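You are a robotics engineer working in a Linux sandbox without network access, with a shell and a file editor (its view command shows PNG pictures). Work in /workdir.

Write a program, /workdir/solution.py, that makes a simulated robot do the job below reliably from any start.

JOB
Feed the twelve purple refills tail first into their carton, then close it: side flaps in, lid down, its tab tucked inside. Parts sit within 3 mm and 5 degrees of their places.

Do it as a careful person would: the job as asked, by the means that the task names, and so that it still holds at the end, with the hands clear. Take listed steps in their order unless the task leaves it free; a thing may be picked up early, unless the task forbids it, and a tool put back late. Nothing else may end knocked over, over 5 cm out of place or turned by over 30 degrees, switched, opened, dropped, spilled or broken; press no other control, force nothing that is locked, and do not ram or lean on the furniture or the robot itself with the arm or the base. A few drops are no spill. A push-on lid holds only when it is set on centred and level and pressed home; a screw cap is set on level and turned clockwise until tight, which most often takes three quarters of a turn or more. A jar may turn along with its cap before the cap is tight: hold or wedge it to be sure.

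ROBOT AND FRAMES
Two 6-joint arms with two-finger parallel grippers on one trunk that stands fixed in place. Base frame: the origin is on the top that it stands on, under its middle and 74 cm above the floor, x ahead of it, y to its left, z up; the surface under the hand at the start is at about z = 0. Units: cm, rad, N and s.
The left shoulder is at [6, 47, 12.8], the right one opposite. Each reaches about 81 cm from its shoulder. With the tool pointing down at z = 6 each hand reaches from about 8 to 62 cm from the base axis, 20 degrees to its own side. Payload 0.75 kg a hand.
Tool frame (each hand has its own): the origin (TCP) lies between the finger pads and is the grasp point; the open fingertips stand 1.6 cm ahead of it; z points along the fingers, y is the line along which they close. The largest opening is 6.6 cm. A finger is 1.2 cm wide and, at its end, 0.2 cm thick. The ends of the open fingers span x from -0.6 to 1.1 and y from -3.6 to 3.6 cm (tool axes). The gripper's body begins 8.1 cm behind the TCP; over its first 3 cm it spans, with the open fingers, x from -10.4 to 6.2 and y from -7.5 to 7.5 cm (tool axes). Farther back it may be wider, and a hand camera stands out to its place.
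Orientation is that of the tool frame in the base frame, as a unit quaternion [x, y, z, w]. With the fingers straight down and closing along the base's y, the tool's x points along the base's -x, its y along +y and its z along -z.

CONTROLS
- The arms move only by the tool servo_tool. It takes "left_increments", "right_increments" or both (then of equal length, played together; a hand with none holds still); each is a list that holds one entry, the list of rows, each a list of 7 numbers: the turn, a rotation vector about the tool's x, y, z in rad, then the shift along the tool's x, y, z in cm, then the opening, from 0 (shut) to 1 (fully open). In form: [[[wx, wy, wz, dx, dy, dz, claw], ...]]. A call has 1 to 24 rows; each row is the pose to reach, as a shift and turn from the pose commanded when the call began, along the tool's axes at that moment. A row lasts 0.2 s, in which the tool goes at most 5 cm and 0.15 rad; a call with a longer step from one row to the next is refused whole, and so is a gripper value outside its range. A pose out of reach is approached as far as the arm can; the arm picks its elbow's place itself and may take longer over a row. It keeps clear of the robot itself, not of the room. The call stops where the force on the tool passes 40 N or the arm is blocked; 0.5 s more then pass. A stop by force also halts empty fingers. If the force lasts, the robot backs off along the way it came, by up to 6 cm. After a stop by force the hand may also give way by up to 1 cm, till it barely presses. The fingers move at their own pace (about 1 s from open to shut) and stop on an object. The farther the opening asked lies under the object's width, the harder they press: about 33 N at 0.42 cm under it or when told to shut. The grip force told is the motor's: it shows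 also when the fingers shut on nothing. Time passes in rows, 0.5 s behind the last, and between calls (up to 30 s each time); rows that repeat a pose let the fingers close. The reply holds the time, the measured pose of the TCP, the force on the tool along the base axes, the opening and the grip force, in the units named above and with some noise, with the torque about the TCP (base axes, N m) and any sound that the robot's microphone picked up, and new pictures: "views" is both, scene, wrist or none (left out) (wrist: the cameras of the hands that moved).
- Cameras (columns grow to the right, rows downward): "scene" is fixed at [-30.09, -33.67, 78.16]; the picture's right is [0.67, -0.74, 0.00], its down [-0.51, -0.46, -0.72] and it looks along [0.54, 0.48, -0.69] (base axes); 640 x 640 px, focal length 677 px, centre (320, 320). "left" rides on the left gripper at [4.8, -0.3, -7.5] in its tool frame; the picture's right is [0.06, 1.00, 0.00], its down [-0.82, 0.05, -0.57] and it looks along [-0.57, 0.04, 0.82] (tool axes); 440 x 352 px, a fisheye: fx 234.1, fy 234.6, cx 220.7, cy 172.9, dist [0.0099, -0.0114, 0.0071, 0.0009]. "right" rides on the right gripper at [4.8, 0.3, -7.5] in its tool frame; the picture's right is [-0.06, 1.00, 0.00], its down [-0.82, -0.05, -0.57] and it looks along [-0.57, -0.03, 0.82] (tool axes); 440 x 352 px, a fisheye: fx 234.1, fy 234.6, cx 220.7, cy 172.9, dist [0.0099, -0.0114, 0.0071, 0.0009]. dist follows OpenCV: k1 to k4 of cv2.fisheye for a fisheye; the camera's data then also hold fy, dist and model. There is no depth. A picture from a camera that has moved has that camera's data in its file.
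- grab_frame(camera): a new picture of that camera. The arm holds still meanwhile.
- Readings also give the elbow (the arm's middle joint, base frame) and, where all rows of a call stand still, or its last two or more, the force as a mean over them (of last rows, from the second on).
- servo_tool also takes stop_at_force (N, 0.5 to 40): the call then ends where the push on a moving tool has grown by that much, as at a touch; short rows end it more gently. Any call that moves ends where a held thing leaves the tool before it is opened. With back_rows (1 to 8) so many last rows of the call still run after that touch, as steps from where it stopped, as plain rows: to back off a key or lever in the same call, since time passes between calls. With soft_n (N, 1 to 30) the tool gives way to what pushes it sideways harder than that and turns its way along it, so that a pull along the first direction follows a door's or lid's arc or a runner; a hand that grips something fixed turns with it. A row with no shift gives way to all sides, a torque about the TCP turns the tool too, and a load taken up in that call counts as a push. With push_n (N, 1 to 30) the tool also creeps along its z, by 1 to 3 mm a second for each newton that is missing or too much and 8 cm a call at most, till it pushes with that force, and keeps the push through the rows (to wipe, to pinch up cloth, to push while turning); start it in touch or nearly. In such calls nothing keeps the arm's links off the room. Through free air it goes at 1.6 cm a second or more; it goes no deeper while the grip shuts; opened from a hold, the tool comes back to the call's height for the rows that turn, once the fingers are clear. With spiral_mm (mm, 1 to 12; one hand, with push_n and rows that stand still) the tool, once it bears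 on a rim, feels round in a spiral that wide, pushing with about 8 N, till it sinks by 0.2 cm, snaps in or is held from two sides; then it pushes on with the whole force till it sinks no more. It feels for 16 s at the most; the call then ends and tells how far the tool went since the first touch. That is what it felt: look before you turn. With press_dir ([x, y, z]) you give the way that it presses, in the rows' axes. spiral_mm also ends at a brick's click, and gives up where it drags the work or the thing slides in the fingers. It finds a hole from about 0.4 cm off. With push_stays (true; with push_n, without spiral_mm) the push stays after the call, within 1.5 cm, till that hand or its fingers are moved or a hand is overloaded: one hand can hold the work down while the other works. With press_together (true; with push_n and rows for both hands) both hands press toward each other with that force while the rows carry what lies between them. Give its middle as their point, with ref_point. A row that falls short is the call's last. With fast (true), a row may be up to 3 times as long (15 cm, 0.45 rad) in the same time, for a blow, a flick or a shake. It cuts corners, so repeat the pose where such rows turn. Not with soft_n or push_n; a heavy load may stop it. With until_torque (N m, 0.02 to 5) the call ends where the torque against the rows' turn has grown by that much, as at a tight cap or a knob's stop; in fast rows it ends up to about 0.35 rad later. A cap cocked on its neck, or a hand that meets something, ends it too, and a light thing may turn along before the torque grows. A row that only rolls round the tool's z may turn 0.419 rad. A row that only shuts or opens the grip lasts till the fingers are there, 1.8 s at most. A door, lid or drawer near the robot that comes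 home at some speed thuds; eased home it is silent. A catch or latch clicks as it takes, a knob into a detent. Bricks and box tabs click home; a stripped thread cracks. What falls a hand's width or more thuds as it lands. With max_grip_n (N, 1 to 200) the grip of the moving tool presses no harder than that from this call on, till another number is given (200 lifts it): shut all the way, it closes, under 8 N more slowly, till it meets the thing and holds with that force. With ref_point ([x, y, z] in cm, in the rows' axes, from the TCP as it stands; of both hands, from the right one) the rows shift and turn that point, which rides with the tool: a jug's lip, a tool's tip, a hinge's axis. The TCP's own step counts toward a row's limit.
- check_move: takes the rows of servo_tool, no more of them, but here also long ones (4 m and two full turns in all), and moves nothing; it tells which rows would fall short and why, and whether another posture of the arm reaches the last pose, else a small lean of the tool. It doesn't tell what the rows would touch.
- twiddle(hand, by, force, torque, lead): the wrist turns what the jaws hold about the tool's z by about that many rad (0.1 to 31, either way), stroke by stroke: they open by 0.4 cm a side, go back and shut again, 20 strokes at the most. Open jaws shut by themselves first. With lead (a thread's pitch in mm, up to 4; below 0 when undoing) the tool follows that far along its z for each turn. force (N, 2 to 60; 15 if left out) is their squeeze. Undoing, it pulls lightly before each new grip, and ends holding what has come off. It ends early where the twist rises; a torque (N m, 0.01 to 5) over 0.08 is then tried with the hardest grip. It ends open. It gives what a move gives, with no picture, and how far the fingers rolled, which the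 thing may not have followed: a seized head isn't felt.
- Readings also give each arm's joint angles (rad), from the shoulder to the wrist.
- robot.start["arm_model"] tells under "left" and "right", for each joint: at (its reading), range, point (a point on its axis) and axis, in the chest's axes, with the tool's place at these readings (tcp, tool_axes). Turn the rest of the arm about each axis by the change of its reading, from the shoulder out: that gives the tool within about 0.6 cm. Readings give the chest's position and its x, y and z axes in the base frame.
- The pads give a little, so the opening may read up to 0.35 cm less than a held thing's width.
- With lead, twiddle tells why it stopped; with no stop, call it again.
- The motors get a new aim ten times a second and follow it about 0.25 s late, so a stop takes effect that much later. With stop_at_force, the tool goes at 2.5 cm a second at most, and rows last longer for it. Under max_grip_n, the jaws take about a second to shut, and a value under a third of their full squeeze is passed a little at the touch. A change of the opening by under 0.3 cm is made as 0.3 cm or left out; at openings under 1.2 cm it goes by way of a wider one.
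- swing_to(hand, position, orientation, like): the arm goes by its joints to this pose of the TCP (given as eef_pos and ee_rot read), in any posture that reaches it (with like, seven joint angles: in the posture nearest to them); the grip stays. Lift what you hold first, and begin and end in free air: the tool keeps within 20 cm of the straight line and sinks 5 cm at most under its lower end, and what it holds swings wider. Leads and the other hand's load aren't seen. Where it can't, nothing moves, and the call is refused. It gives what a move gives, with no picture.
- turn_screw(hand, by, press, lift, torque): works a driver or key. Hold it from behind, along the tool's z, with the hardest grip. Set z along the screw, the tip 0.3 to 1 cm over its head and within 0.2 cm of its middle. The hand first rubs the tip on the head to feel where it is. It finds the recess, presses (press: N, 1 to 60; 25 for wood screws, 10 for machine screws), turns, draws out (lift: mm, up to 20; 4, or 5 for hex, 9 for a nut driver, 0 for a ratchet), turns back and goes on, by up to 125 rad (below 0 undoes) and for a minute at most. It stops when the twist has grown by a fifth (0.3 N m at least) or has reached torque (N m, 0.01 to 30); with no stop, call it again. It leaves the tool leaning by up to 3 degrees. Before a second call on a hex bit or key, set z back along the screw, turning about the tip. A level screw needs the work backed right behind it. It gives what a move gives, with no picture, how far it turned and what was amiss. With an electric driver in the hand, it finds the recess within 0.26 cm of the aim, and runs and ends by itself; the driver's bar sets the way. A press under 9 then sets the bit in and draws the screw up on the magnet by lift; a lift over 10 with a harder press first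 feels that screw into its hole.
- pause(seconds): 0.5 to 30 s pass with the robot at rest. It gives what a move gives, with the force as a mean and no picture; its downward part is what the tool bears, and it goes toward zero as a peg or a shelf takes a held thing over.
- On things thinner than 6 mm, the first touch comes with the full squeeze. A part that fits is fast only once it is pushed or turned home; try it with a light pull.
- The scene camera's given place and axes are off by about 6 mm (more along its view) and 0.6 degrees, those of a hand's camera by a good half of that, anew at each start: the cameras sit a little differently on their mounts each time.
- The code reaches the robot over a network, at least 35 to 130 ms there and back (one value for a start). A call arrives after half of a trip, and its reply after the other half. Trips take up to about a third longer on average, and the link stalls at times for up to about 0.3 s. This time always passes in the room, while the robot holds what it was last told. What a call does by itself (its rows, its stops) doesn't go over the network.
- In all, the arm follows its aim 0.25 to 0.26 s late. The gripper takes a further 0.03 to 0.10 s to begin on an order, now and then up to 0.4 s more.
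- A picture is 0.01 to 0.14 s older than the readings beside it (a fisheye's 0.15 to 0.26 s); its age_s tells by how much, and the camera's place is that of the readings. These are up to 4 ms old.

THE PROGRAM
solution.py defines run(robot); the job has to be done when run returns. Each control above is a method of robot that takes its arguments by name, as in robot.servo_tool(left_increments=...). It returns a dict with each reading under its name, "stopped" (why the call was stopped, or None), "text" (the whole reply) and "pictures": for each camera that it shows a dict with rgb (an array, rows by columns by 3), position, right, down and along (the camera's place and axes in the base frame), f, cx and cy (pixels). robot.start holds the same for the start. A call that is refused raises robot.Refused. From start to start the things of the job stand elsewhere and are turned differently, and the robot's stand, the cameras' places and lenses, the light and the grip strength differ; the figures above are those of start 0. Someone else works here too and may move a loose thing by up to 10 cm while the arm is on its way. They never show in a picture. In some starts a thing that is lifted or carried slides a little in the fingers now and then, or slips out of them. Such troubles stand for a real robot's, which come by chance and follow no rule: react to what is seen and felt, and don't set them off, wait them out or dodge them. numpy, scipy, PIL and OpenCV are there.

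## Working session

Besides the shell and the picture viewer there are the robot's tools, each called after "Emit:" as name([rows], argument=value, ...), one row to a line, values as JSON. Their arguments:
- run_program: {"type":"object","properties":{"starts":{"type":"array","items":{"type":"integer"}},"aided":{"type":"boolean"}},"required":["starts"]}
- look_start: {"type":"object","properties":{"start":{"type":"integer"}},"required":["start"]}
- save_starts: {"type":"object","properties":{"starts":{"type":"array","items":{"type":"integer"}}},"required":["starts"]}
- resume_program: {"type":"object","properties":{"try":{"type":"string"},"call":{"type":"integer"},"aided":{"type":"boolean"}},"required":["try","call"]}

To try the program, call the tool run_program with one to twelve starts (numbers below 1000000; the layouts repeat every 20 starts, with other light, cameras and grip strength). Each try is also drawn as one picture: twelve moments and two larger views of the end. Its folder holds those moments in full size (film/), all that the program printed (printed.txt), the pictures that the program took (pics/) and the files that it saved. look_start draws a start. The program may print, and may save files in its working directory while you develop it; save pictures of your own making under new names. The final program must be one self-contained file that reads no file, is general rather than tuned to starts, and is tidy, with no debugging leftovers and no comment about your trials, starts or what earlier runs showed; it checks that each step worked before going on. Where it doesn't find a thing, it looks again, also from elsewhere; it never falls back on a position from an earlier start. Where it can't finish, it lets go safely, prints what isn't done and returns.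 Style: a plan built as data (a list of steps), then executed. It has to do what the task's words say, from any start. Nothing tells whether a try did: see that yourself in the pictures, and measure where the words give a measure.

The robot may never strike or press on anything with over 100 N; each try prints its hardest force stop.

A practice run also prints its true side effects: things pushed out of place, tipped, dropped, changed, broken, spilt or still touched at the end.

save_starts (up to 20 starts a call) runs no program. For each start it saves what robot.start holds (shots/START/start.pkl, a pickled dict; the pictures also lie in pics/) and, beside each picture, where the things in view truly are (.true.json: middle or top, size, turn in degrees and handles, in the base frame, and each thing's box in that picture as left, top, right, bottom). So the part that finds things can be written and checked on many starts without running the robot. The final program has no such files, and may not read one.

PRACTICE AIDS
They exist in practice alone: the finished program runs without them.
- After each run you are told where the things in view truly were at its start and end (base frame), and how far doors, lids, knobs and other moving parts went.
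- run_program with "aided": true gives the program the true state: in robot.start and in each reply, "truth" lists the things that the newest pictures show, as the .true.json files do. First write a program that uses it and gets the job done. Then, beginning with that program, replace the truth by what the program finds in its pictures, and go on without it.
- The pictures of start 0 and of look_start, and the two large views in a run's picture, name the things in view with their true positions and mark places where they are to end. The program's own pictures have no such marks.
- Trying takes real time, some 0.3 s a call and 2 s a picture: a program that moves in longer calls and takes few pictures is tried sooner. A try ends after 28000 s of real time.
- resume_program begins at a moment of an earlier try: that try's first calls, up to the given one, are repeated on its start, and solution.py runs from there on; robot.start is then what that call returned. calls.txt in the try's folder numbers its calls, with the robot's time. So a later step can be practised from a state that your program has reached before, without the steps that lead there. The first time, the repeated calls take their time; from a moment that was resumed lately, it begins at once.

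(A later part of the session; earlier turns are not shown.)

```bash
cd /workdir && cat src/z_dbg.py src/y_fill.py src/e76.py; cat mk.sh; cat fc.py
```

```text
# ---- development hooks
import pickle,sys,zlib,base64
np.set_printoptions(precision=2,suppress=True,linewidth=170)
class D: n=0; truth=None; O=None; cell=None; step=''; S=None; first=0; last=99; keep=False; trace=True
def log(name,*a): print(*a,file=open(name+'.txt','a'))
_call=Cell.call
def call(self,control,**a):
    r=_call(self,control,**a); D.n+=1; D.cell=self
    if D.O is None and self.robot.start.get('truth'):
        for t in self.robot.start['truth']:
            if t['name'].endswith('lid'): D.O=np.array([18.8,t['pivot'][1],0])
    if r.get('truth') and control=='grab_frame': D.truth=r['truth']
    if r.get('stopped') and not ('tuck' in D.step and 'held thing' in r['stopped']): print(f'[{D.n}] STOP',D.step,r['stopped'][:70])
    extra=[l for l in r.get('text','').split('\n') if not l.startswith(('clock','left_','right_','chest','left joints','right joints'))]
    if extra and control!='grab_frame': log('extra',D.n,D.step,extra)
    return r
Cell.call=call
def keep(arm,cam,tag):
    pickle.dump(dict(rgb=cam.rgb,p=cam.p,R=cam.R,f=cam.f,c=cam.c,k=cam.k,arm=arm.name,pose=arm.pose(),mount=(arm.mount.p,arm.mount.R),truth=D.truth,O=D.O,slots=list(arm.cell.slots)),open(f'{D.n:04d}_{arm.name[0]}_{tag}.pkl','wb'))
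_locate=Arm.locate
def locate(self):
    p0,R0=self.pose(); cam=_locate(self); p,R=self.pose()
    log('locate',f'[{D.n}] {self.name[0]} {D.step}','LOST' if cam is None else '',p,'jump',p-p0,np.degrees(turn_of(R@R0.T)).round(1))
    return cam
Arm.locate=locate
_above=view_from_above
def view_from_above(arm):
    cam=_above(arm); keep(arm,cam,'top'); log('close',D.n,'TOP %.1f'%lid_angle(cam),flap_shows(cam,1),flap_shows(cam,-1),parts()); return cam
def tips(a):
    p,R=a.pose(); c=R[:,1]*np.sign(R[0,1]); w=a.width()
    return 'F%s B%s w%.2f %.0fN'%((p+R@TIP-c*w/2)[[0,2]]-[0,RIM],(p+R@TIP+c*w/2)[[0,2]]-[0,RIM],w,a.cell.state[a.name+'_gripper_force']) if w>.3 else 'T%s'%((p+R@TIP)-[0,0,RIM])
def parts():
    if not D.truth: return ''
    d={t['name'][18:]:t for t in D.truth if 'now' in t}
    return ' '.join('%s %g'%(k[:3],v['now']) for k,v in sorted(d.items()))+(' %s'%(np.array(d['lid']['pivot'])-D.O).round(1)[:2] if 'lid' in d else '')
def inside():
    if not D.truth: return ''
    T=[(*(t['centre']-D.O),t['tilt']) for t in D.truth if 'refill' in t['name'] and 'carton' not in t['name'] and abs(t['centre'][1]-D.O[1])<4 and 'board' not in t['name']]
    return ' '.join('(%.1f %.1f|%g%s)'%(t[0],t[1],t[3],' HIGH%.1f'%t[2] if t[2]>10.7 else '') for t in sorted(T,key=lambda t:(t[1]>0,-t[0])))
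_glide=Arm.glide
def glide(self,*a,**k):
    ok=_glide(self,*a,**k)
    if D.trace and D.O is not None: self.cell.picture('scene')
    log('close',D.n,self.name[0],sys._getframe(1).f_code.co_name,tips(self),parts()); return ok
Arm.glide=glide
_grip=Arm.grip
def grip(self,*a,**k):
    ok=_grip(self,*a,**k)
    if 'tuck' in D.step and sys._getframe(1).f_code.co_name=='sink_tab':
        if D.trace and D.O is not None: self.cell.picture('scene')
        log('close',D.n,self.name[0],'loosen',tips(self),parts())
    return ok
Arm.grip=grip
_settle=Arm.settle
def settle(self,*a,**k):
    _settle(self,*a,**k)
    if 'tuck' in D.step and sys._getframe(1).f_code.co_name in('hold_lid','pinch_tab') and self.pose()[0][2]<23.5:
        if D.trace and D.O is not None: self.cell.picture('scene')
        log('close',D.n,self.name[0],'settled',tips(self),parts(),'est %.1f'%lid_under(self.cell.arms['right']))
Arm.settle=settle
_swing_of=swing_of
def swing_of(*a):
    r=_swing_of(*a); log('log',D.n,'swing',r if r is None else round(np.degrees(r),1)); return r
def held(load,tag):
    if not D.truth: return
    tail,up=load.where(); mid=tail+9*up
    T=[(np.array(t['centre'])-D.O,t['tilt']) for t in D.truth if t['name']=='purple ink refill']
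    c,tilt=min(T,key=lambda t:np.linalg.norm(t[0]-mid))
    log('held',D.n,D.step,load.arm.name[0],tag,c-mid,tilt,'w %.2f %.0fN'%(load.arm.width(),load.arm.cell.state[load.arm.name+'_gripper_force']))
_inspect=Load.inspect
def inspect(self,view):
    held(self,'mouth'); return _inspect(self,view)
Load.inspect=inspect
_creep=Arm.creep
def creep(self,*a):
    if self.load: held(self.load,'low')
    return _creep(self,*a)
Arm.creep=creep
def state_of(cell,number):
    cam=lambda c:{k:v for k,v in c.__dict__.items() if k!='rgb'}
    d=dict(cell=dict({k:v for k,v in cell.__dict__.items() if k not in('robot','state','arms')},view=cam(cell.view)),O=D.O,n=D.n,number=number,arms={h:dict({k:v for k,v in a.__dict__.items() if k not in('cell','mount','offsets','given','brightest')},
        mount=cam(a.mount),offsets=(a.offsets.seen,a.offsets.firmness,a.offsets.pull)) for h,a in cell.arms.items()})
    print('STATE',D.n,repr(base64.b85encode(zlib.compress(pickle.dumps(d)))),file=open(f'state_{number}_{D.n}.txt','w'))
def restore(robot,S):
    S=pickle.loads(zlib.decompress(base64.b85decode(S)))
    def cam(d): m=Camera.__new__(Camera); m.__dict__.update(d); m.rgb=np.zeros((352,440,3),np.uint8); return m
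    cell=Cell.__new__(Cell); cell.robot=robot; cell.state=dict(robot.start); cell.__dict__.update(S['cell']); cell.view=cam(cell.view); cell.arms={}
    if 'left_eef_pos' not in robot.start: cell.state.update(robot.pause(seconds=.5))
    D.n=S['n']; D.O=S['O']; D.first=S['number']
    for h,s in S['arms'].items():
        a=Arm.__new__(Arm); a.cell=cell; s=dict(s); a.mount=cam(s.pop('mount')); a.offsets=o=Offsets(); o.seen,o.firmness,o.pull=s.pop('offsets'); a.__dict__.update(s); cell.arms[h]=a
        firm=block_diag(*o.firmness); inv=np.linalg.inv(np.eye(len(firm))+firm@o.kernel(o.seen,o.seen)); o.weights,o.gain=inv@np.concatenate(o.pull),inv@firm
    return cell
_carry=carry_out
def carry_out(cell,step):
    number=PLAN.index(step)+D.first; D.step=step.words
    if number in (4,16,19): state_of(cell,number)
    ok=_carry(cell,step)
    if 4<=number: log('log',D.n,step.words,inside())
    return ok
_run=run
def run(robot):
    global Cell
    if D.S:
        cell=restore(robot,D.S); Cell=lambda robot:cell; del PLAN[:D.first]
    _run(robot); print(parts())
_enter=enter
def enter(load,x,y):
    _move=Arm.move; zs=[]
    def move(self,*a,**k): _move(self,*a,**k); zs.append(round(load.where()[0][2],1))
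    Arm.move=move
    try: _enter(load,x,y)
    finally: Arm.move=_move; log('carry',D.step,load.arm.name[0],*zs)

# ---- fill study hooks
import json
_let_go=let_go
def dump(tag):
    if D.truth: log('truth',json.dumps(dict(tag=tag,n=D.n,O=D.O.tolist(),truth=D.truth)))
def let_go(arm,*a,**k):
    arm.cell.picture(arm.name); p,R=arm.pose(); tail,up=arm.load.where() if arm.load else (p*0,p*0)
    log('release',D.step,arm.name[0],tail,np.degrees(up[:2])); dump('held '+D.step)
    _let_go(arm,*a,**k); dump(D.step)
def close_up(cell,attempt):
    arm=cell.arms['left']
    for y,z in ((-1,27),(0.5,24.5)):
        arm.move(steep(arm,-0.5,y,z+1.5),opening=5.3); arm.move(steep(arm,-0.5,y,z),speed=1); cell.call('pause',seconds=1)
        keep(arm,arm.look(),'fill'); dump('end')
    arm.move(steep(arm,0,0,27),steep(arm,0,12,27))
def fill_only():
    PLAN[16:]=[Step('look',close_up,(),1)]
def fill_and_close():
    PLAN.insert(16,Step('look',close_up,(),1))
GRASP=19.35
def pick(arm):
    slot = next((slot for slot in arm.cell.slots if slot[1] * arm.side > 0), None)
    x, y = slot[0], abs(slot[1])
    over, head = steep(arm, x, y + 0.7, 22.3), steep(arm, x, y + 0.7, GRASP)
    arm.move(steep(arm, x, y, 26), over, opening=2.6)
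    arm.cell.survey()
    arm.look()
    arm.settle(over, 0.3, 1)
    arm.move(head, speed=1.2)
    arm.settle(head, 0.15, 2)
    arm.look()
    arm.grip(0, 5)
    arm.load = Load(arm, slot)
    p, R = arm.pose()
    arm.load.depth = SLOT_FOOT+LENGTH-(p+R@TIP)[2]
    arm.cell.slots.remove(slot)
    arm.move((p + [0, 0, 6], R), speed=1.2)
def led(arm,pose):
    p,R=arm.as_read(*pose); lead=np.mean(arm.leads[-5:],0)
    return p+lead[:3],turn(lead[3:])@R
Goal=namedtuple('Goal','x y z lean')
def way(load,g):
    arm=load.arm; out=-arm.side
    goal=np.array([g.x+BIAS[arm.name],g.y*out+BIASY[arm.name],g.z]); room=np.clip(g.x+1.85,.1,.8)
    return goal,lambda t,u,back=0:load.pose(goal+[-room*t-back,-.25*out*max(0,u-.3)/.7,4.5*u],g.lean)
def error(load,g):
    goal,at=way(load,g); return load.where()[0]-goal,np.degrees(turn_of(load.arm.pose()[1]@at(0,0)[1].T))
def stroke(load,g,prev):
    arm=load.arm; goal,at=way(load,g); slack=DEAD_BAND*[-1,1,1,1,-1,-1]
    rows=[]
    if prev is not None:
        was=way(load,prev)[1]; rows=[was(0,0,.35),was(.2,.3,.35),was(.7,.7,.35)]
        a,b=was(1,1,.3)[0],at(1,1)[0]; k=2+int(abs(a-b)[1]/.25)
        rows+=[(a+(b-a)*(i+1)/k,at(1,1)[1]) for i in range(k)]+[at(1,1)]*2
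    rows+=[at(t,t) for t in (.8,.6,.4,.2,0,0,0)]
    arm.play([(*led(arm,r),slack) for r in rows])
    p,R=arm.reading(); arm.leads.append(np.r_[arm.aim[0]-p,turn_of(arm.aim[1]@R.T)])
def note(load,g,tag):
    arm=load.arm; arm.locate(); dump('stroke %s'%D.step[12:]); tail,up=load.where(); e,off=error(load,g)
    log('creep',D.step[12:],arm.name[0],tag,way(load,g)[0],e+[0,0,0],off,tail+9*up,'max 0')
    log('ob',D.n,'  held',leans())
def lower(load,n):
    arm=load.arm; out=-arm.side; mouth=load.where()[0]; g=goal_of(n,load); prev=None
    first=not hasattr(arm,'leads'); trial=Goal(-.6,.8,4,0)
    top=way(load,trial if first else g)[1](1,1); end=top[0]+top[1]@load.tail
    for z in (15,11,end[2]):
        arm.move(load.pose([*(end+(mouth-end)*(z-end[2])/12)[:2],z],g.lean*(z<8)*(not first)),speed=1)
        log('all',D.step[12:],'down',load.where()[0],np.degrees(load.where()[1][:2]))
    if first:
        p,R=arm.reading(); arm.leads=[np.r_[arm.aim[0]-p,turn_of(arm.aim[1]@R.T)]]
        for i in range(3): stroke(load,trial,prev); arm.leads=arm.leads[i==0:]; prev=trial
        arm.locate()
    for i in range(20):
        stroke(load,g,prev); prev=g
        for look in (0,1):
            e,off=error(load,g)
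            bad=max(abs(e[1])/.06,abs(e[2])/.15,abs(off).max()/.4,abs(e[0])/.06)
            good=bad<1+.1*i
            if look or not (good or i==0): break
            note(load,g,'go%d'%i)
        log('all',D.step[12:],arm.name[0],i,e,off)
        if good: break
def _lg(arm, tight):
    load=arm.load; arm.load = None; before=arm.pose()
    arm.grip(0.4,5)
    p, R = arm.pose(); log('all','   opened',p-before[0],np.degrees(turn_of(R@before[1].T)),arm.width(),'tip',p+R@TIP,'depth %.2f'%load.depth)
    arm.cell.picture(arm.name); log('ob',D.n,'  open',leans())
    arm.move((p + [0, 0, 1.6], R), speed=.4); log('all','   lifted',arm.pose()[0]-p)
    arm.move(steep(arm, -.3, 0, 24),speed=1)
    arm.move(steep(arm, -.3, 0, 26.5),opening=5.3)
    keep(arm,arm.locate() or arm.camera(),'fill'); log('ob',D.n,D.step[12:],leans(),parts()[-12:])
    arm.move(steep(arm, 0, 12, 27))
_let_go=_lg
def feed(cell, attempt, hand, n):
    arm = cell.arms[hand]; other,=[a for a in cell.arms.values() if a is not arm]
    if abs(other.pose()[0][1]) < 22: park(other)
    if arm.load is None: pick(arm)
    enter(arm.load, np.clip(XS[n]-.8,-1.75,-.3), -0.8 * arm.side)
    lower(arm.load, n)
    let_go(arm, False)
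BIAS={'left':-.02,'right':.07}; BIASY={'left':.06,'right':-.06}
XS=[1.42,1.25,.97,.80,.38,.20,-.26,-.44,-.92,-1.10,-1.62,-1.78]
def goal_of(n,load):
    top=18-load.depth   # from the tail to the fingertip
    return Goal(XS[n],1.26,*((20.1-top,2.0) if n<2 else (18.95-top,-.1) if n<10 else (19.9-top,0)))
PLAN[4:16]=[Step(f"feed refill {n + 1}", feed, (('left','right')[n%2], n), 3) for n in range(12)]
def put_back(arm): pass
def rods():
    T=[(*(np.array(t['centre'])-D.O),t['tilt']) for t in D.truth if t['name']=='purple ink refill']
    return sorted([r for r in T if abs(r[1])<4],key=lambda r:-r[0])
def leans():
    S=rods()
    return ' | '.join(' '.join('%.1f%s'%(r[0],'' if r[3]==90 else '/%d'%abs(90-r[3])) for r in S if r[1]*s>0) for s in (-1,1))
D.trace=False
def carry_out(cell,step,_c=carry_out):
    if step.words in('look','feed refill 11','clear the hands'): state_of(cell,PLAN.index(step)+D.first)
    return _c(cell,step)
fill_only()
#!/bin/sh
cd /workdir/src; cat "$@" > ../solution.py
import sys,json,numpy as np
def pack(j):
    O=np.array(j['O']); R=[]
    for t in j['truth']:
        if t['name']=='purple ink refill' and abs(t['centre'][1]-O[1])<4 and t['centre'][2]<25:
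            yaw=(t['yaw']+90)%180-90
            R.append((*(np.array(t['centre'])-O),t['tilt'],yaw,t['yaw']))
    return sorted(R,key=lambda r:-r[0])
def top(j):
    O=np.array(j['O']); s=''
    for t in j['truth']:
        if t['name'].endswith('lid'): s+='t%+.0f%+.0f '%tuple(10*(np.array(t['pivot'])-O-[2.05,0,0])[:2])
    return s
def f(r):
    return '%.1f%s%.0f%s%d%+d%s'%(r[0],'LR'[int(r[1]>0)],abs(r[1])*10-10,'/' if r[3]!=90 else '|',abs(90-r[3]),r[4],'^%.1f'%(r[2]-10.5) if r[2]>10.7 else '')
def fmt(j): return top(j)+' '.join(f(r) for r in pack(j))
def errs(j):
    R=pack(j); out=[]
    for s in (-1,1):
        row=[r for r in R if r[1]*s>0]
        if len(row)!=6: return 'n/a'
        out.append([(r[0]-(1.63-.652*k),abs(r[1])-1.33,r[4],abs(90-r[3])) for k,r in enumerate(row)])
    E=[out[(k+i)%2][k] for k in range(6) for i in range(2)]
    return 'dx '+' '.join('%+3.0f'%(100*e[0]) for e in E)+' | dy '+' '.join('%.0f'%(-10*e[1]) for e in E)+' | tw '+' '.join('%d'%e[2] for e in E)+' | lean '+''.join('%d'%e[3] for e in E)+' | worst %.2f %.1f'%(max(np.hypot(e[0],e[1]) for e in E),max(np.hypot(e[2]*(e[3]>0),e[3]) for e in E))
if __name__=='__main__':
    mode=sys.argv[1]
    for d in sys.argv[2:]:
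        J=[json.loads(l) for l in open(d+'/truth.txt')]
        if mode=='steps':
            print(d[5:])
            for j in J:
                if j['tag'].startswith('feed'): print(' ',j['tag'][12:],fmt(j))
        elif mode=='early':
            print(d[5:])
            for j in J[:24]:
                if 'trial' not in j['tag'] and 'held' not in j['tag']: print(' ',j['tag'].replace('feed refill ',''),fmt(j))
        elif mode=='err':
            K=[j for j in J if j['tag']=='end']; print(d[5:],top(K[-1]),errs(K[-1])) if K else print(d,'no end')
        else:
            for j in J:
                if j['tag'].split()[0] in mode.split(','): print(' ',j['n'],j['tag'],fmt(j))
```

```bash
cd /workdir && cat src/e78.py src/e72.py; sed -n 1,60p src/b_board.py
```

```text
GRASP=19.35
def pick(arm):
    slot = next((slot for slot in arm.cell.slots if slot[1] * arm.side > 0), None)
    x, y = slot[0], abs(slot[1])
    over, head = steep(arm, x, y + 0.8, 22.3), steep(arm, x, y + 0.8, GRASP)
    arm.move(steep(arm, x, y, 26), over, opening=2.6)
    arm.cell.survey()
    arm.look()
    arm.settle(over, 0.3, 1)
    arm.move(head, speed=1.2)
    arm.settle(head, 0.15, 2)
    arm.look()
    arm.grip(0, 5)
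    arm.load = Load(arm, slot)
    p, R = arm.pose()
    arm.load.depth = SLOT_FOOT+LENGTH-(p+R@TIP)[2]
    arm.cell.slots.remove(slot)
    arm.move((p + [0, 0, 6], R), speed=1.2)

def lags(arm):
    p,R=arm.reading(); return np.linalg.solve(arm.jacobian(arm.joints()),np.r_[arm.aim[0]-p,turn_of(arm.aim[1]@R.T)])
REST=np.array([2.5,-3,-1])*1e-3
def rest(arm,js):
    """Sets the aims of wrist joints to where friction holds them firmly."""
    change=np.zeros(6); change[js]=(np.r_[0,0,0,REST]-lags(arm))[js]; s=arm.jacobian(arm.joints())@change
    slack=arm.slack.copy(); slack[js]=0
    return arm.aim[0]+s[:3],turn(s[3:])@arm.aim[1],slack
def motion(arm,point):
    J=arm.jacobian(arm.joints()); A=arm.cell.axes.T
    return np.vstack([A@(J[:3]+np.cross(J[3:].T,arm.reading()[1]@point).T),A@J[3:]])
def joints_for(arm,pose):
    joints=arm.joints(); driven=arm.model['axis'].any(1); (p,R),(g,G)=arm.reading(),arm.as_read(*pose)
    for _ in range(60): joints[driven]+=np.linalg.solve(arm.jacobian(joints),np.r_[g-p,turn_of(G@R.T)]/60)
    return joints[driven]
def slide(arm,point,pose,speed=1,rolls=None):
    """With both rolls of the wrist held still, or turned by rolls; they alone decide the twist and the lean."""
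    joints=arm.joints(); driven=arm.model['axis'].any(1); (p,R),(g,G)=arm.reading(),arm.as_read(*pose)
    ap,aR,slack0=rest(arm,[3,5]); lead,lead_turn,slack=ap-p,aR@R.T,slack0; aims=[]
    count=int(np.linalg.norm(g+G@point-p-R@point)/speed)+(2 if rolls is None else 4)
    change=np.zeros(6); free=[0,1,2,4]; across=G[:,1]
    if rolls is not None: change[[3,5]]=rolls/(4*count)
    for left in range(count*4,0,-1):
        J=arm.jacobian(joints); r=R@point
        M=np.vstack([J[:3]+np.cross(J[3:].T,r).T,R[:,1]@J[3:]]); change[free]=0
        change[free]=np.linalg.solve(M[:,free],np.r_[g+G@point-p-r,R[:,1]@turn_of(G@R.T)]/left-M@change)
        joints[driven]+=change; R=turn(J[3:]@change)@R; p=p+r+M[:3]@change-R@point
        slack=np.where(abs(change)*count*4>.001,DEAD_BAND*np.sign(change),slack); extra=J@(slack-slack0)
        if left%4==1: aims.append((p+lead+extra[:3],turn(extra[3:])@lead_turn@R,slack))
    arm.play(aims+aims[-1:])
def edge(arm,point,goal,within,tag=''):
    within=np.array(within); n=len(within); tr=[]
    for i in range(30):
        p,R=arm.pose(); gap=(goal-(p+R@point))[:n]; tr.append(gap)
        if (abs(gap)<within*(1+.03*i)).all(): break
        if abs(gap).max()>2: raise Trouble('far off')
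        need=np.linalg.solve(motion(arm,point)[:n,:n],gap*(abs(gap)>within/2)); change=np.zeros(6)
        change[:n]=np.where(abs(need)>.0005,np.sign(need)*np.clip(.6*abs(need),.0009,.012),0)
        ap,aR,was=rest(arm,[3,4,5]); slack=np.where(change,DEAD_BAND*np.sign(change),was)
        s=arm.jacobian(arm.joints())@(change+.6*(slack-was))
        arm.play([(ap+s[:3],turn(s[3:])@aR,slack)])
    if len(tr)>1: log('all','   edge',tag,len(tr)-1,'|'.join(' '.join('%d'%round(-100*v) for v in g) for g in tr))
Goal=namedtuple('Goal','x y z lean')
def pose_of(load,tail,lean,twist=0):
    p,R=load.pose([0,0,0],lean); T=turn([0,0,twist])@turn([-np.radians(.3)*load.arm.side,0,0]); return tail+T@p,T@R
def say(load,tag,g):
    arm=load.arm; tail,up=load.where(); off=np.degrees(turn_of(arm.pose()[1]@pose_of(load,tail,g.lean)[1].T))
    log('all',D.n,D.step[12:],arm.name[0],tag,tail,'lean %.2f %.2f tw %.1f'%(np.degrees(up[0])-g.lean,np.degrees(up[1])*arm.side,off[2]*arm.side),'q %.3f'%arm.joints()[4],'lag',(1000*lags(arm)).round().astype(int))
def enter(load,g,x):
    arm=load.arm; here=load.where()[0]; y=.9*np.sign(g.y)
    arm.move(load.pose([*here[:2], CARRY]))
    arm.move(load.pose([x, np.clip(here[1], -7, 7), CARRY]), load.pose([x, y, CARRY]))
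    arm.move(load.pose([x, y, RIM + 1.4]), speed=1)
    view = arm.cell.survey()
    arm.look()
    load.inspect(view)
    top=pose_of(load,np.array([x,y,RIM+1.2]),g.lean); low=pose_of(load,np.array(g[:3]),g.lean)
    for i in range(8):
        rolls=(joints_for(arm,low)-arm.joints()[arm.model['axis'].any(1)])[[3,5]]
        log('all','   rolls',(1000*rolls).round(),'lean %.2f'%np.degrees(rolls@[.93,.64]))
        if i and abs(rolls@[.93,.64])<.0035+.0004*i and abs(rolls).max()<.015: break
        if i: slide(arm,load.tail,top,rolls=np.array([-.03,.03])); rolls=(joints_for(arm,low)-arm.joints()[arm.model['axis'].any(1)])[[3,5]]
        slide(arm,load.tail,top,rolls=rolls)
        if not i: arm.locate(); held(load,'top'); say(load,'twisted',g)
    slide(arm,load.tail,pose_of(load,np.array([x,y,RIM+.6]),g.lean)); say(load,'top',g)
    edge(arm,load.tail,[x,0,0],[.06],'top')
    slide(arm,load.tail,pose_of(load,np.array([x,y,RIM-2]),g.lean),.5); say(load,'in',g)
    if load.where()[0][2] > RIM - 1.0:
        raise Trouble("the refill's tail has caught at the mouth")
def lower(load,g,x,n):
    arm=load.arm; y=1.12*np.sign(g.y)
    for z in (14,10,6.5,g.z+.35):
        slide(arm,load.tail,pose_of(load,np.array([x,y,z]),g.lean)); say(load,'down',g)
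        if z==10: arm.locate(); held(load,'mid'); log('ob',D.n,'  mid',leans())
    arm.locate(); say(load,'located',g); log('ob',D.n,'  down',leans())
    edge(arm,load.tail,np.array([x,g.y,g.z]),[.2,.07,.15],'yz')
    edge(arm,load.tail,np.array([g.x,g.y,g.z]),[.04,.07,.15],'x'); say(load,'there',g)
    arm.locate(); dump('stroke %s'%D.step[12:]); tail,up=load.where()
    log('creep',D.step[12:],arm.name[0],'go',np.array(g[:3]),tail-g[:3],np.degrees(up[:2]),tail+9*up,'max 0')
    log('ob',D.n,'  held',leans())
def _lg(arm, tight):
    load=arm.load; arm.load = None; before=arm.pose()
    arm.grip(0.46,5)
    p, R = arm.pose(); log('all','   opened',p-before[0],np.degrees(turn_of(R@before[1].T)),arm.width(),'tip',p+R@TIP,'depth %.2f'%load.depth)
    arm.cell.picture(arm.name); log('ob',D.n,'  open',leans())
    slide(arm,TIP,(p+[0,0,2],R),.5); log('all','   lifted',arm.pose()[0]-p)
    arm.move(steep(arm, -.3, 0, 26.5),opening=5.3)
    keep(arm,arm.locate() or arm.camera(),'fill'); log('ob',D.n,D.step[12:],leans(),parts()[-12:])
    arm.move(steep(arm, 0, 12, 27))
_let_go=_lg
def feed(cell, attempt, hand, n):
    arm = cell.arms[hand]; other,=[a for a in cell.arms.values() if a is not arm]
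    if abs(other.pose()[0][1]) < 22: park(other)
    if arm.load is None: pick(arm)
    g=goal_of(n,arm.load); x=np.clip(g.x-.45,-1.87+BIAS[hand],.3)
    enter(arm.load,g,x)
    lower(arm.load,g,x,n)
    let_go(arm, False)
BIAS={'left':-.02,'right':.07}; BIASY={'left':.06,'right':-.06}
XS=[1.45,1.32,1.08,.80,.46,.15,-.18,-.49,-.83,-1.14,-1.47,-1.79]
TIPS=[20.9,20.9]+[19.65]*9+[20.2]; LEANS=[1.8,1.7]+[0]*9+[-.6]
def goal_of(n,load):
    arm=load.arm; top=18-load.depth   # from the tail to the fingertip
    return Goal(XS[n]+BIAS[arm.name],-1.25*arm.side+BIASY[arm.name],TIPS[n]-top,LEANS[n])
PLAN[4:16]=[Step(f"feed refill {n + 1}", feed, (('left','right')[n%2], n), 2) for n in range(12)]
def put_back(arm): pass
def rods():
    T=[(*(np.array(t['centre'])-D.O),t['tilt']) for t in D.truth if t['name']=='purple ink refill']
    return sorted([r for r in T if abs(r[1])<4],key=lambda r:-r[0])
def leans():
    S=rods()
    return ' | '.join(' '.join('%.1f%s'%(r[0],'' if r[3]==90 else '/%d'%abs(90-r[3])) for r in S if r[1]*s>0) for s in (-1,1))
D.trace=False
def carry_out(cell,step,_c=carry_out):
    if step.words in('look','feed refill 11','clear the hands'): state_of(cell,PLAN.index(step)+D.first)
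    return _c(cell,step)
fill_only()
GRASP=19.35
def pick(arm):
    slot = next((slot for slot in arm.cell.slots if slot[1] * arm.side > 0), None)
    x, y = slot[0], abs(slot[1])
    over, head = steep(arm, x, y + 0.85, 22.3), steep(arm, x, y + 0.85, GRASP)
    arm.move(steep(arm, x, y, 26), over, opening=2.6)
    arm.cell.survey()
    arm.look()
    arm.settle(over, 0.3, 1)
    arm.move(head, speed=1.2)
    arm.settle(head, 0.15, 2)
    arm.look()
    arm.grip(0, 5)
    arm.load = Load(arm, slot)
    p, R = arm.pose()
    arm.cell.slots.remove(slot)
    arm.move((p + [0, 0, 6], R), speed=1.2)
def led(arm,pose,d):
    p,R=arm.as_read(*pose); lead=np.mean(arm.leads[d][-5:],0)
    return p+lead[:3],turn(lead[3:])@R
Goal=namedtuple('Goal','x y z d')      # d: the way that it leans and is brought
def way(load,g):
    arm=load.arm; out=-arm.side
    goal=np.array([g.x+BIAS[arm.name],g.y*out+BIASY[arm.name],g.z]); room=np.clip(g.d*g.x+1.88,.2,.9); less=np.clip((.9-room)*1.5,0,1.3)
    return goal,lambda t,u:load.pose(goal+[-g.d*room*t,-.25*out*max(0,u-.3)/.7,4.5*u],g.d*(LEAN-less*t))
def error(load,g):
    goal,at=way(load,g); return load.where()[0]-goal,np.degrees(turn_of(load.arm.pose()[1]@at(0,0)[1].T))
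def stroke(load,g,prev):
    arm=load.arm; goal,at=way(load,g); slack=DEAD_BAND*[-g.d,1,1,1,-1,-1]
    rows=[]
    if prev is not None:
        was=way(load,prev)[1]; rows=[was(.7,0),was(1.3,.1),was(1.3,.5)]
        a,b=was(1.2,1)[0],at(1,1)[0]; k=2+int(abs(a-b)[1]/.25)
        rows+=[(a+(b-a)*(i+1)/k,at(1,1)[1]) for i in range(k)]+[at(1,1)]*2
    rows+=[at(t,t) for t in (.8,.6,.4,.2,0,0,0)]
    arm.play([(*led(arm,r,g.d),slack) for r in rows])
    p,R=arm.reading(); arm.leads[g.d].append(np.r_[arm.aim[0]-p,turn_of(arm.aim[1]@R.T)])
def note(load,g,tag):
    arm=load.arm; arm.locate(); dump('stroke %s'%D.step[12:]); tail,up=load.where(); e,off=error(load,g)
    log('creep',D.step[12:],arm.name[0],tag,way(load,g)[0],e+[0,0,0],off,tail+9*up,'max 0')
def lower(load,n):
    arm=load.arm; out=-arm.side; mouth=load.where()[0]; g=goal_of(n); prev=None
    if not hasattr(arm,'leads'): arm.leads={}
    first=g.d not in arm.leads; trial=Goal(.3,.8,4.5,g.d) if g.d<0 else Goal(-1.4,.8,7,g.d)
    arm.move(load.pose([*mouth[:2],17]),way(load,trial if first else g)[1](1,1),speed=1)
    if first:
        p,R=arm.reading(); arm.leads[g.d]=[np.r_[arm.aim[0]-p,turn_of(arm.aim[1]@R.T)]]
        for i in range(3): stroke(load,trial,prev); arm.leads[g.d]=arm.leads[g.d][i==0:]; prev=trial
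        arm.locate()
    for i in range(20):
        stroke(load,g,prev); prev=g
        for look in (0,1):
            e,off=error(load,g)
            bad=max(abs(e[1])/.05,abs(e[2])/.3,abs(off).max()/.5,abs(e[0])/.04)
            good=bad<1+.1*i
            if look or not (good or i==0): break
            note(load,g,'go%d'%i)
        log('all',D.step[12:],arm.name[0],i,e,off)
        if good: break
def _lg(arm, tight):
    arm.load = None; before=arm.pose()
    arm.grip(0.6)
    p, R = arm.pose(); log('all','   opened',p-before[0],np.degrees(turn_of(R@before[1].T)))
    arm.move((p + [0, 0, 2.0], R), speed=1)
    arm.move(steep(arm, -.3, 0, 26.5),opening=5.3)
    keep(arm,arm.locate() or arm.camera(),'fill')
    arm.move(steep(arm, 0, 12, 27))
_let_go=_lg
def feed(cell, attempt, hand, n):
    arm = cell.arms[hand]; other,=[a for a in cell.arms.values() if a is not arm]
    if abs(other.pose()[0][1]) < 22: park(other)
    if arm.load is None: pick(arm)
    enter(arm.load, np.clip(XS[n]+.6,.2,1.4) if n<10 else -1.5, -0.7 * arm.side)
    lower(arm.load, n)
    let_go(arm, False)
BIAS={'left':-.02,'right':.07}; BIASY={'left':.06,'right':-.06}
XS=[-1.02,-.92,-.38,-.28,.28,.38,.92,1.02,1.55,1.65,-1.55,-1.65]; LEAN=2.0
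HANDS=['left','right']*5+['right','left']
def goal_of(n): return Goal(XS[n],1.28,3.3,-1 if n<10 else 1)
PLAN[4:16]=[Step(f"feed refill {n + 1}", feed, (HANDS[n], n), 3) for n in range(12)]
def put_back(arm): pass
def rods():
    T=[(*(np.array(t['centre'])-D.O),t['tilt']) for t in D.truth if t['name']=='purple ink refill']
    return sorted([r for r in T if abs(r[1])<4],key=lambda r:-r[0])
def leans():
    S=rods()
    return ' '.join(''.join('.' if r[3]==90 else 'abcdefghijklmnopqrstuvwxyz'[r[3]-91] if r[3]>90 else str(90-r[3]) for r in S if r[1]*s>0) for s in (-1,1))+' %.2f'%np.mean([r[0] for r in S] or [9])
def see(arm,tag):
    arm.locate(); dump(tag); log('ob',D.n,tag,leans(),parts()[-12:],tips(arm))
def throw(cell,attempt):
    arm=cell.arms['left']; at=lambda x,y,z:(np.array([x,y,z],float),arm.tilted(FLAT))
    park(cell.arms['right'])
    stand_by(arm); arm.look(); arm.move(at(0,7,20.5)); arm.locate(); arm.move(at(0,5,19.5),at(0,1.8,18.4),speed=1); arm.locate(); arm.settle(at(0,1.8,18.4),.2)
    see(arm,'astride')
    for i in range(4):
        arm.move(at(-1.6,1.8,18.4),speed=.2); see(arm,'drawn')
        arm.move(at(1.65+.1*i,1.8,18.4),speed=4.9); see(arm,'thrown')
        arm.move(at(0,1.8,18.4),speed=.2); see(arm,'back')
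        if np.mean([r[0] for r in rods()])>.2: break
    arm.move(at(0,7,20.5),speed=1); stand_by(arm); arm.move(steep(arm,0,10,28))
D.trace=False
def carry_out(cell,step,_c=carry_out):
    if step.words in('throw','look','clear the hands'): state_of(cell,PLAN.index(step)+D.first)
    ok=_c(cell,step)
    if step.words[:4] in('fold','brin','tuck'): cell.picture('scene'); dump('closing '+step.words)
    return ok
fill_and_close()
PLAN.insert(14,Step('throw',throw,(),1))

# ---------------------------------------------------------------- the work board

RIM, HALF_X = 20.1, 2.27                   # the carton's mouth
LID, TAB = 4.1, 1.3                        # lengths from the creases
LENGTH = 18.0                              # of a refill
RACK, SLOT_FOOT = 6.02, 1.3                # a rack's top, and the floor of its slots
SLOTS = [(x, side * y) for y in (22.5, 18.0, 13.5) for x in (-4.0, 4.0) for side in (1, -1)]

# The mat, the carton's holder and the four racks, as pairs of opposite corners.
BLOCKS = np.array([((-8.37, -26.86, 0.829), (8.37, 26.86, 0.83)),
                   ((-3.83, -4.22, 0.83), (3.83, 4.22, 6.97))]
                  + [((x - 1.62, y - 7.21, 0.83), (x + 1.62, y + 7.21, RACK))
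                     for x in (-4, 4) for y in (-18, 18)])
CARTON = [((-2.5, -2.85, 6), (2.5, 2.85, 20.2)), ((-2.1, -3.7, 20), (2.3, 3.7, 22)),
          ((2, -2.8, 20), (3.4, 2.8, 22.5)), ((3, -2.8, 21.5), (5.3, 2.8, 25))]
EDGE_NOISE = 1.5                           # px, allowing for errors that neighbours share
EDGE_BIAS = 0.48                           # px by which wood bleeds into the mat


def block_edges(step):
    """Points along all edges of the blocks, their directions and their blocks' numbers."""
    rows = []
    for i, (low, high) in enumerate(BLOCKS):
        for a in range(3):
            u, v = (a + 1) % 3, (a + 2) % 3
            n = max(1, int((high[a] - low[a]) / step))
            for pu in (low[u], high[u]):
                for pv in (low[v], high[v]):
                    part = np.zeros((n, 7))
                    part[:, a] = low[a] + (high[a] - low[a]) * (np.arange(n) + 0.5) / n
                    part[:, u], part[:, v], part[:, 3 + a], part[:, 6] = pu, pv, 1, i
                    rows.append(part)
    rows = np.concatenate(rows)
    return rows[:, :3], rows[:, 3:6], rows[:, 6].astype(int)


EDGES = block_edges(0.6)


def first_hit(origin, rays, boxes):
    """The number of the box that each ray meets first (-1: none), and the distance."""
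    d = np.where(abs(rays) < 1e-9, 1e-9, rays)[:, None, :]
    a, b = (boxes[None, :, 0] - origin) / d, (boxes[None, :, 1] - origin) / d
    near, far = np.minimum(a, b).max(-1), np.maximum(a, b).min(-1)
    t = np.where((near < far) & (near > 0), near, 1e3)
    return np.where(t.min(1) < 1e3, t.argmin(1), -1), t.min(1)


def solids(slots):
    """The blocks and all that stands on them and may hide them."""
    refills = [((x - 0.3, y - 1.45, 6), (x + 0.3, y + 1.45, 19.4)) for x, y in slots]
    return np.concatenate([BLOCKS, np.array(CARTON + refills, float)])


def outline(camera, slots, free):
    """Edge points at which wood borders on the mat in this view, with normals toward the wood."""
    points, tangents, block = EDGES
    low, high = BLOCKS[block, 0], BLOCKS[block, 1]
    facing = ((points <= low + 1e-6) & (camera.p < low)) | ((points >= high - 1e-6) & (camera.p > high))
```

View /workdir/start0/pics/000_scene.png

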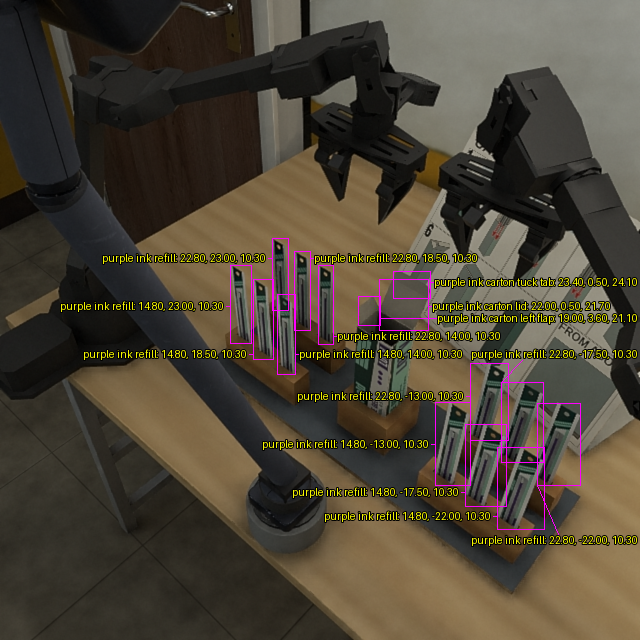

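```bash
cd /workdir && ./mk.sh a_geo.py b_board.py c_arm.py d_job.py && cp solution.py final_v1.py && python3 -c "import solution" && ls runs | tail -5 && cat start0/pics/000_scene.true.json 2>/dev/null | head -c 2500; ls start0 start0/pics
```

```text
107_start1021
108_start1021
109_start1021
110_start1021
111_start1021
start0:
pics

start0/pics:
000_left.json
000_left.png
000_right.json
000_right.png
000_scene.json
000_scene.png
```

Emit:
run_program(starts=[4001,4106,4212])

```text
start 4001: the program ran to its end; ended at 710 s after 564 calls; force stops 0; side effects: none; picture: runs/112_start4001/film.png
truly, at the start (base frame, cm): purple ink refill middle [14.8, 14.0, 10.3], turned 180.0 degrees; purple ink refill middle [22.8, 14.0, 10.3], turned 180.0 degrees; purple ink refill middle [14.8, 18.5, 10.3], turned 180.0 degrees; purple ink refill middle [22.8, 18.5, 10.3], turned 180.0 degrees; purple ink refill middle [14.8, 23.0, 10.3], turned 180.0 degrees; purple ink refill middle [22.8, 23.0, 10.3], turned 180.0 degrees; purple ink refill middle [14.8, -13.0, 10.3], turned 180.0 degrees; purple ink refill middle [22.8, -13.0, 10.3], turned 180.0 degrees; purple ink refill middle [14.8, -17.5, 10.3], turned 180.0 degrees; purple ink refill middle [22.8, -17.5, 10.3], turned 180.0 degrees; purple ink refill middle [14.8, -22.0, 10.3], turned 180.0 degrees; purple ink refill middle [22.8, -22.0, 10.3], turned 180.0 degrees; purple ink carton tuck tab middle [23.4, 0.5, 24.1], turned to 12.0 degrees (shut 100.0, open 0.0); purple ink carton lid middle [22.0, 0.5, 21.7], turned to 122.0 degrees (shut 0.0, open 150.0); purple ink carton right flap middle [19.0, -2.7, 21.0], turned to 118.0 degrees (shut 0.0, open 140.0); purple ink carton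 left flap middle [19.0, 3.6, 21.1], turned to 112.0 degrees (shut 0.0, open 140.0)
truly, at the end (base frame, cm): purple ink carton right flap middle [18.9, -1.2, 20.2], turned to 1.4 degrees (shut 0.0, open 140.0); purple ink carton lid middle [18.9, 0.5, 20.3], turned to 0.0 degrees (shut 0.0, open 150.0); purple ink carton tuck tab middle [16.7, 0.5, 19.7], turned to 83.0 degrees (shut 100.0, open 0.0); purple ink refill carton middle [18.8, 0.5, 10.7], turned -90.0 degrees; refill packing board middle [18.8, 0.5, 3.5], turned -90.0 degrees; refill carton leaflet middle [42.3, -3.3, 13.3], turned -80.0 degrees; practice cloth middle [31.0, -53.8, 1.5], its own corners [[22.3, -47.1, 2.0], [20.2, -60.6, 0.2], [38.8, -59.4, 1.2], [40.8, -49.1, 0.1]], 31% lying open
truly, parts that move: purple ink carton tuck tab turns from 100 (shut) to 0 (open) degrees: 12 at the start, 12 to 100 on the way, 83 at the end; purple ink carton lid turns from 0 (shut) to 150 (open) degrees: 122 at the start, -0 to 122 on the way, 0 at the end; purple ink carton right flap turns from 0 (shut) to 140 (open) degrees: 118 at the start, 1.4 to 120.7 on the way, 1.4 at the end; purple ink carton left flap turns from 0 (shut) to 140 (open) degrees: 112 at the start, 1.4 to 112.1 on the way, 1.4 at the end
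tuck in the tab: the lid does not stay down, so its tab is not home
Done: twelve refills are in the carton, and it is closed.

start 4106: the program ran to its end; ended at 611 s after 475 calls; force stops 0; side effects: none; picture: runs/112_start4106/film.png
truly, at the start (base frame, cm): purple ink refill middle [14.8, 19.0, 10.3], turned 180.0 degrees; purple ink refill middle [22.8, 19.0, 10.3], turned 180.0 degrees; purple ink refill middle [14.8, 23.5, 10.3], turned 180.0 degrees; purple ink refill middle [22.8, 23.5, 10.3], turned 180.0 degrees; purple ink refill middle [14.8, 28.0, 10.3], turned 180.0 degrees; purple ink refill middle [22.8, 28.0, 10.3], turned 180.0 degrees; purple ink refill middle [14.8, -8.0, 10.3], turned 180.0 degrees; purple ink refill middle [22.8, -8.0, 10.3], turned 180.0 degrees; purple ink refill middle [14.8, -12.5, 10.3], turned 180.0 degrees; purple ink refill middle [22.8, -12.5, 10.3], turned 180.0 degrees; purple ink refill middle [14.8, -17.0, 10.3], turned 180.0 degrees; purple ink refill middle [22.8, -17.0, 10.3], turned 180.0 degrees; purple ink carton tuck tab middle [23.4, 5.5, 24.1], turned to 12.0 degrees (shut 100.0, open 0.0); purple ink carton left flap middle [19.0, 8.6, 21.1], turned to 112.0 degrees (shut 0.0, open 140.0); purple ink carton lid middle [22.0, 5.5, 21.7], turned to 122.0 degrees (shut 0.0, open 150.0); practice cloth middle [31.0, -48.8, 1.5], its own corners [[22.3, -42.1, 2.0], [20.2, -55.6, 0.2], [38.8, -54.4, 1.2], [40.8, -44.1, 0.1]], 31% lying open
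truly, at the end (base frame, cm): purple ink carton right flap middle [19.0, 3.9, 20.2], turned to 1.4 degrees (shut 0.0, open 140.0); purple ink carton lid middle [18.9, 5.6, 20.3], turned to 0.0 degrees (shut 0.0, open 150.0); purple ink carton tuck tab middle [16.7, 5.6, 19.7], turned to 83.0 degrees (shut 100.0, open 0.0); purple ink refill carton middle [18.8, 5.6, 10.7], turned -91.0 degrees; refill packing board middle [18.8, 5.5, 3.5], turned -90.0 degrees; refill carton leaflet middle [47.2, 0.7, 13.3], turned -91.0 degrees; practice cloth middle [31.0, -48.8, 1.5], its own corners [[22.3, -42.1, 2.0], [20.2, -55.6, 0.2], [38.8, -54.4, 1.2], [40.8, -44.1, 0.1]], 31% lying open
truly, parts that move: purple ink carton tuck tab turns from 100 (shut) to 0 (open) degrees: 12 at the start, 12 to 100 on the way, 83 at the end; purple ink carton left flap turns from 0 (shut) to 140 (open) degrees: 112 at the start, 1.4 to 112.1 on the way, 1.4 at the end; purple ink carton lid turns from 0 (shut) to 150 (open) degrees: 122 at the start, -0 to 122.3 on the way, 0 at the end; purple ink carton right flap turns from 0 (shut) to 140 (open) degrees: 118 at the start, 1.4 to 118.1 on the way, 1.4 at the end
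Done: twelve refills are in the carton, and it is closed.

start 4212: the program ran to its end; ended at 627 s after 503 calls; force stops 0; side effects: none; picture: runs/112_start4212/film.png
truly, at the start (base frame, cm): purple ink refill middle [14.8, 9.0, 10.3], turned -180.0 degrees; purple ink refill middle [22.8, 9.0, 10.3], turned -180.0 degrees; purple ink refill middle [14.8, 13.5, 10.3], turned -180.0 degrees; purple ink refill middle [22.8, 13.5, 10.3], turned -180.0 degrees; purple ink refill middle [14.8, 18.0, 10.3], turned -180.0 degrees; purple ink refill middle [22.8, 18.0, 10.3], turned -180.0 degrees; purple ink refill middle [14.8, -18.0, 10.3], turned -180.0 degrees; purple ink refill middle [22.8, -18.0, 10.3], turned -180.0 degrees; purple ink refill middle [14.8, -22.5, 10.3], turned -180.0 degrees; purple ink refill middle [22.8, -22.5, 10.3], turned -180.0 degrees; purple ink refill middle [14.8, -27.0, 10.3], turned -180.0 degrees; purple ink refill middle [22.8, -27.0, 10.3], turned -180.0 degrees; purple ink carton tuck tab middle [23.4, -4.5, 24.1], turned to 12.0 degrees (shut 100.0, open 0.0); purple ink carton lid middle [22.1, -4.5, 21.7], turned to 122.0 degrees (shut 0.0, open 150.0); purple ink carton left flap middle [19.0, -1.4, 21.1], turned to 112.0 degrees (shut 0.0, open 140.0); purple ink carton right flap middle [19.0, -7.7, 21.0], turned to 118.0 degrees (shut 0.0, open 140.0)
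truly, at the end (base frame, cm): purple ink carton right flap middle [18.9, -6.1, 20.2], turned to 1.4 degrees (shut 0.0, open 140.0); purple ink carton lid middle [18.9, -4.4, 20.3], turned to 0.0 degrees (shut 0.0, open 150.0); purple ink carton tuck tab middle [16.6, -4.4, 19.7], turned to 83.0 degrees (shut 100.0, open 0.0); purple ink refill carton middle [18.8, -4.4, 10.7], turned -91.0 degrees; refill carton leaflet middle [42.3, -17.2, 13.3], turned -96.0 degrees; refill packing board middle [18.8, -4.5, 3.5], turned -90.0 degrees; practice cloth middle [31.0, -58.8, 1.5], its own corners [[22.3, -52.1, 2.0], [20.3, -65.6, 0.2], [38.8, -64.4, 1.2], [40.8, -54.1, 0.1]], 31% lying open
truly, parts that move: purple ink carton tuck tab turns from 100 (shut) to 0 (open) degrees: 12 at the start, 12 to 100 on the way, 83 at the end; purple ink carton lid turns from 0 (shut) to 150 (open) degrees: 122 at the start, -0 to 122.8 on the way, 0 at the end; purple ink carton left flap turns from 0 (shut) to 140 (open) degrees: 112 at the start, 1.4 to 115.5 on the way, 1.4 at the end; purple ink carton right flap turns from 0 (shut) to 140 (open) degrees: 118 at the start, 1.4 to 118.1 on the way, 1.4 at the end
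Done: twelve refills are in the carton, and it is closed.
```

```bash
cd /workdir && cat st.sh; ls runs/10[5-9]* runs/11[01]* | grep -v pkl | head -90; cat runs/106*/ob.txt | tail -40
```

```text
#!/bin/sh
# st.sh run stepnumber -> src/s_state.py ; prints the call number
f=$(ls /workdir/runs/$1/state_$2_*.txt); echo $f
sed 's/^STATE [0-9]* /D.S=/' $f > /workdir/src/s_state.py
runs/105_start1021:
calls.txt
film
film.png
locate.txt
pics
printed.txt
solution.py

runs/106_start1021:
all.txt
calls.txt
carry.txt
creep.txt
film
film.png
held.txt
locate.txt
log.txt
ob.txt
pics
printed.txt
release.txt
solution.py
state_4_27.txt
truth.txt

runs/106_start1384:
all.txt
calls.txt
carry.txt
creep.txt
film
film.png
held.txt
locate.txt
log.txt
ob.txt
pics
printed.txt
release.txt
solution.py
state_14_360.txt
state_4_30.txt
truth.txt

runs/107_start1021:
all.txt
calls.txt
film
film.png
locate.txt
pics
printed.txt
solution.py

runs/108_start1021:
all.txt
calls.txt
film
film.png
locate.txt
pics
printed.txt
solution.py

runs/109_start1021:
all.txt
calls.txt
extra.txt
film
film.png
held.txt
locate.txt
log.txt
pics
printed.txt
solution.py
state_4_27.txt

runs/110_start1021:
all.txt
calls.txt
creep.txt
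film
film.png
held.txt
locate.txt
log.txt
ob.txt
55   held 1.7/2 | 
59   held 1.7/2 | 
62   open 2.0/3 | 
66 1 1.8/2 |   [ 2.  -0.1]
95   held 1.9/2 | 1.5/2
97   held 1.9/2 | 1.5/2
100   open 2.0/3 | 1.8/3
104 2 1.8/1 | 1.5/2 12 [2.  0.1]
125   held 1.9/2 0.9 | 1.6/2
128   open 1.7 1.0 | 1.3
132 3 1.6 1.0 | 1.3  [ 2.  -0.1]
155   held 1.9/1 1.3/2 | 1.6/1 0.8
157   held 1.9/1 1.3/1 | 1.6/1 0.8
160   open 1.9/1 1.3/1 | 1.6/1 0.8
164 4 1.9/1 1.3/1 | 1.6/1 0.8 12 [2.  0.1]
187   held 1.9/1 1.3/1 0.3 | 1.6/1 0.8
190   held 1.9/1 1.4/2 0.4 | 1.6/1 1.1/2
193   open 1.9/1 1.4/2 0.3 | 1.6/1 1.1/2
197 5 1.9/1 1.4/2 0.4/1 | 1.6/1 1.1/2 c 12 [2. 0.]
224   held 1.9/1 1.4/1 0.8/1 | 1.7/1 1.1/1 0.2
227   open 1.9/1 1.4/1 0.8/1 | 1.7/1 1.1/1 0.2
231 6 1.9/1 1.4/1 0.8/1 | 1.7/1 1.1/1 0.2 c 12 [2. 0.]
254   held 1.9/1 1.4/1 0.8/1 -0.3 | 1.7/1 1.1/1 0.2
257   open 1.9/1 1.4/1 0.8/1 -0.2 | 1.7/1 1.1/1 0.2
261 7 1.9/1 1.4/1 0.8/1 -0.2 | 1.7/1 1.1/1 0.3 c 12 [2. 0.]
286   held 1.9/1 1.4/1 0.8/1 -0.2 | 1.7/1 1.1/1 0.2 -0.5
288   held 1.9/1 1.4/1 0.8/1 0.1/1 | 1.7/1 1.1/1 0.4/1 -0.4
291   open 1.9/1 1.4/1 0.8/1 0.1/1 | 1.7/1 1.1/1 0.4/1 -0.4
295 8 1.9/1 1.4/1 0.8/1 0.1/1 | 1.7/1 1.1/1 0.4/1 -0.4 c 12 [2. 0.]
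317   held 1.9/1 1.4/1 0.8/1 0.1/1 -0.9 | 1.6/1 1.1/1 0.4/1 -0.4
319   held 1.9/1 1.4/1 0.8/1 0.2/1 -1.0 | 1.7/1 1.1/1 0.5/1 -0.4
322   open 2.0 1.4/1 0.9/2 0.4/2 -0.9 | 1.7/1 1.2/2 0.6/2 -0.2/1
326 9 2.0/1 1.5/2 0.9/2 0.4/3 -0.9 | 1.7/1 1.2/2 0.6/2 -0.4 12 [2.1 0. ]
348   held 2.0/1 1.5/2 0.9/2 0.4/3 -0.2/3 | 1.7/1 1.2/2 0.6/2 0.1/3 -1.1
352   held 2.0 1.4/1 0.9/2 0.3/2 -0.7 | 1.8/1 1.2/1 0.6/2 0.0/2 -1.0
355   open 1.9 1.3 0.8/1 0.2/1 -0.7 | 1.6 1.1/1 0.4/1 -0.1/2 -1.0
359 10 1.9 1.4/1 0.8/1 0.2/2 -0.7 | 1.7 1.1/1 0.5/1 0.0/2 -1.0 c 12 [2. 0.]
382   held 2.0 1.5/1 0.9/2 0.3/2 -0.7 -1.6 | 1.8/1 1.2/2 0.6/2 0.1/3 -1.0
385   open 1.9 1.3 0.6 -0.7/4 -1.2/3 -1.9/2 | 1.6 0.9 0.3 -1.0/4 -1.5/3
389 11 1.9 1.3 0.6 -0.7/4 -1.2/3 -1.9/2 | 1.6 0.9 0.3 -1.0/4 -1.5/3 c 12 [2. 0.]
```

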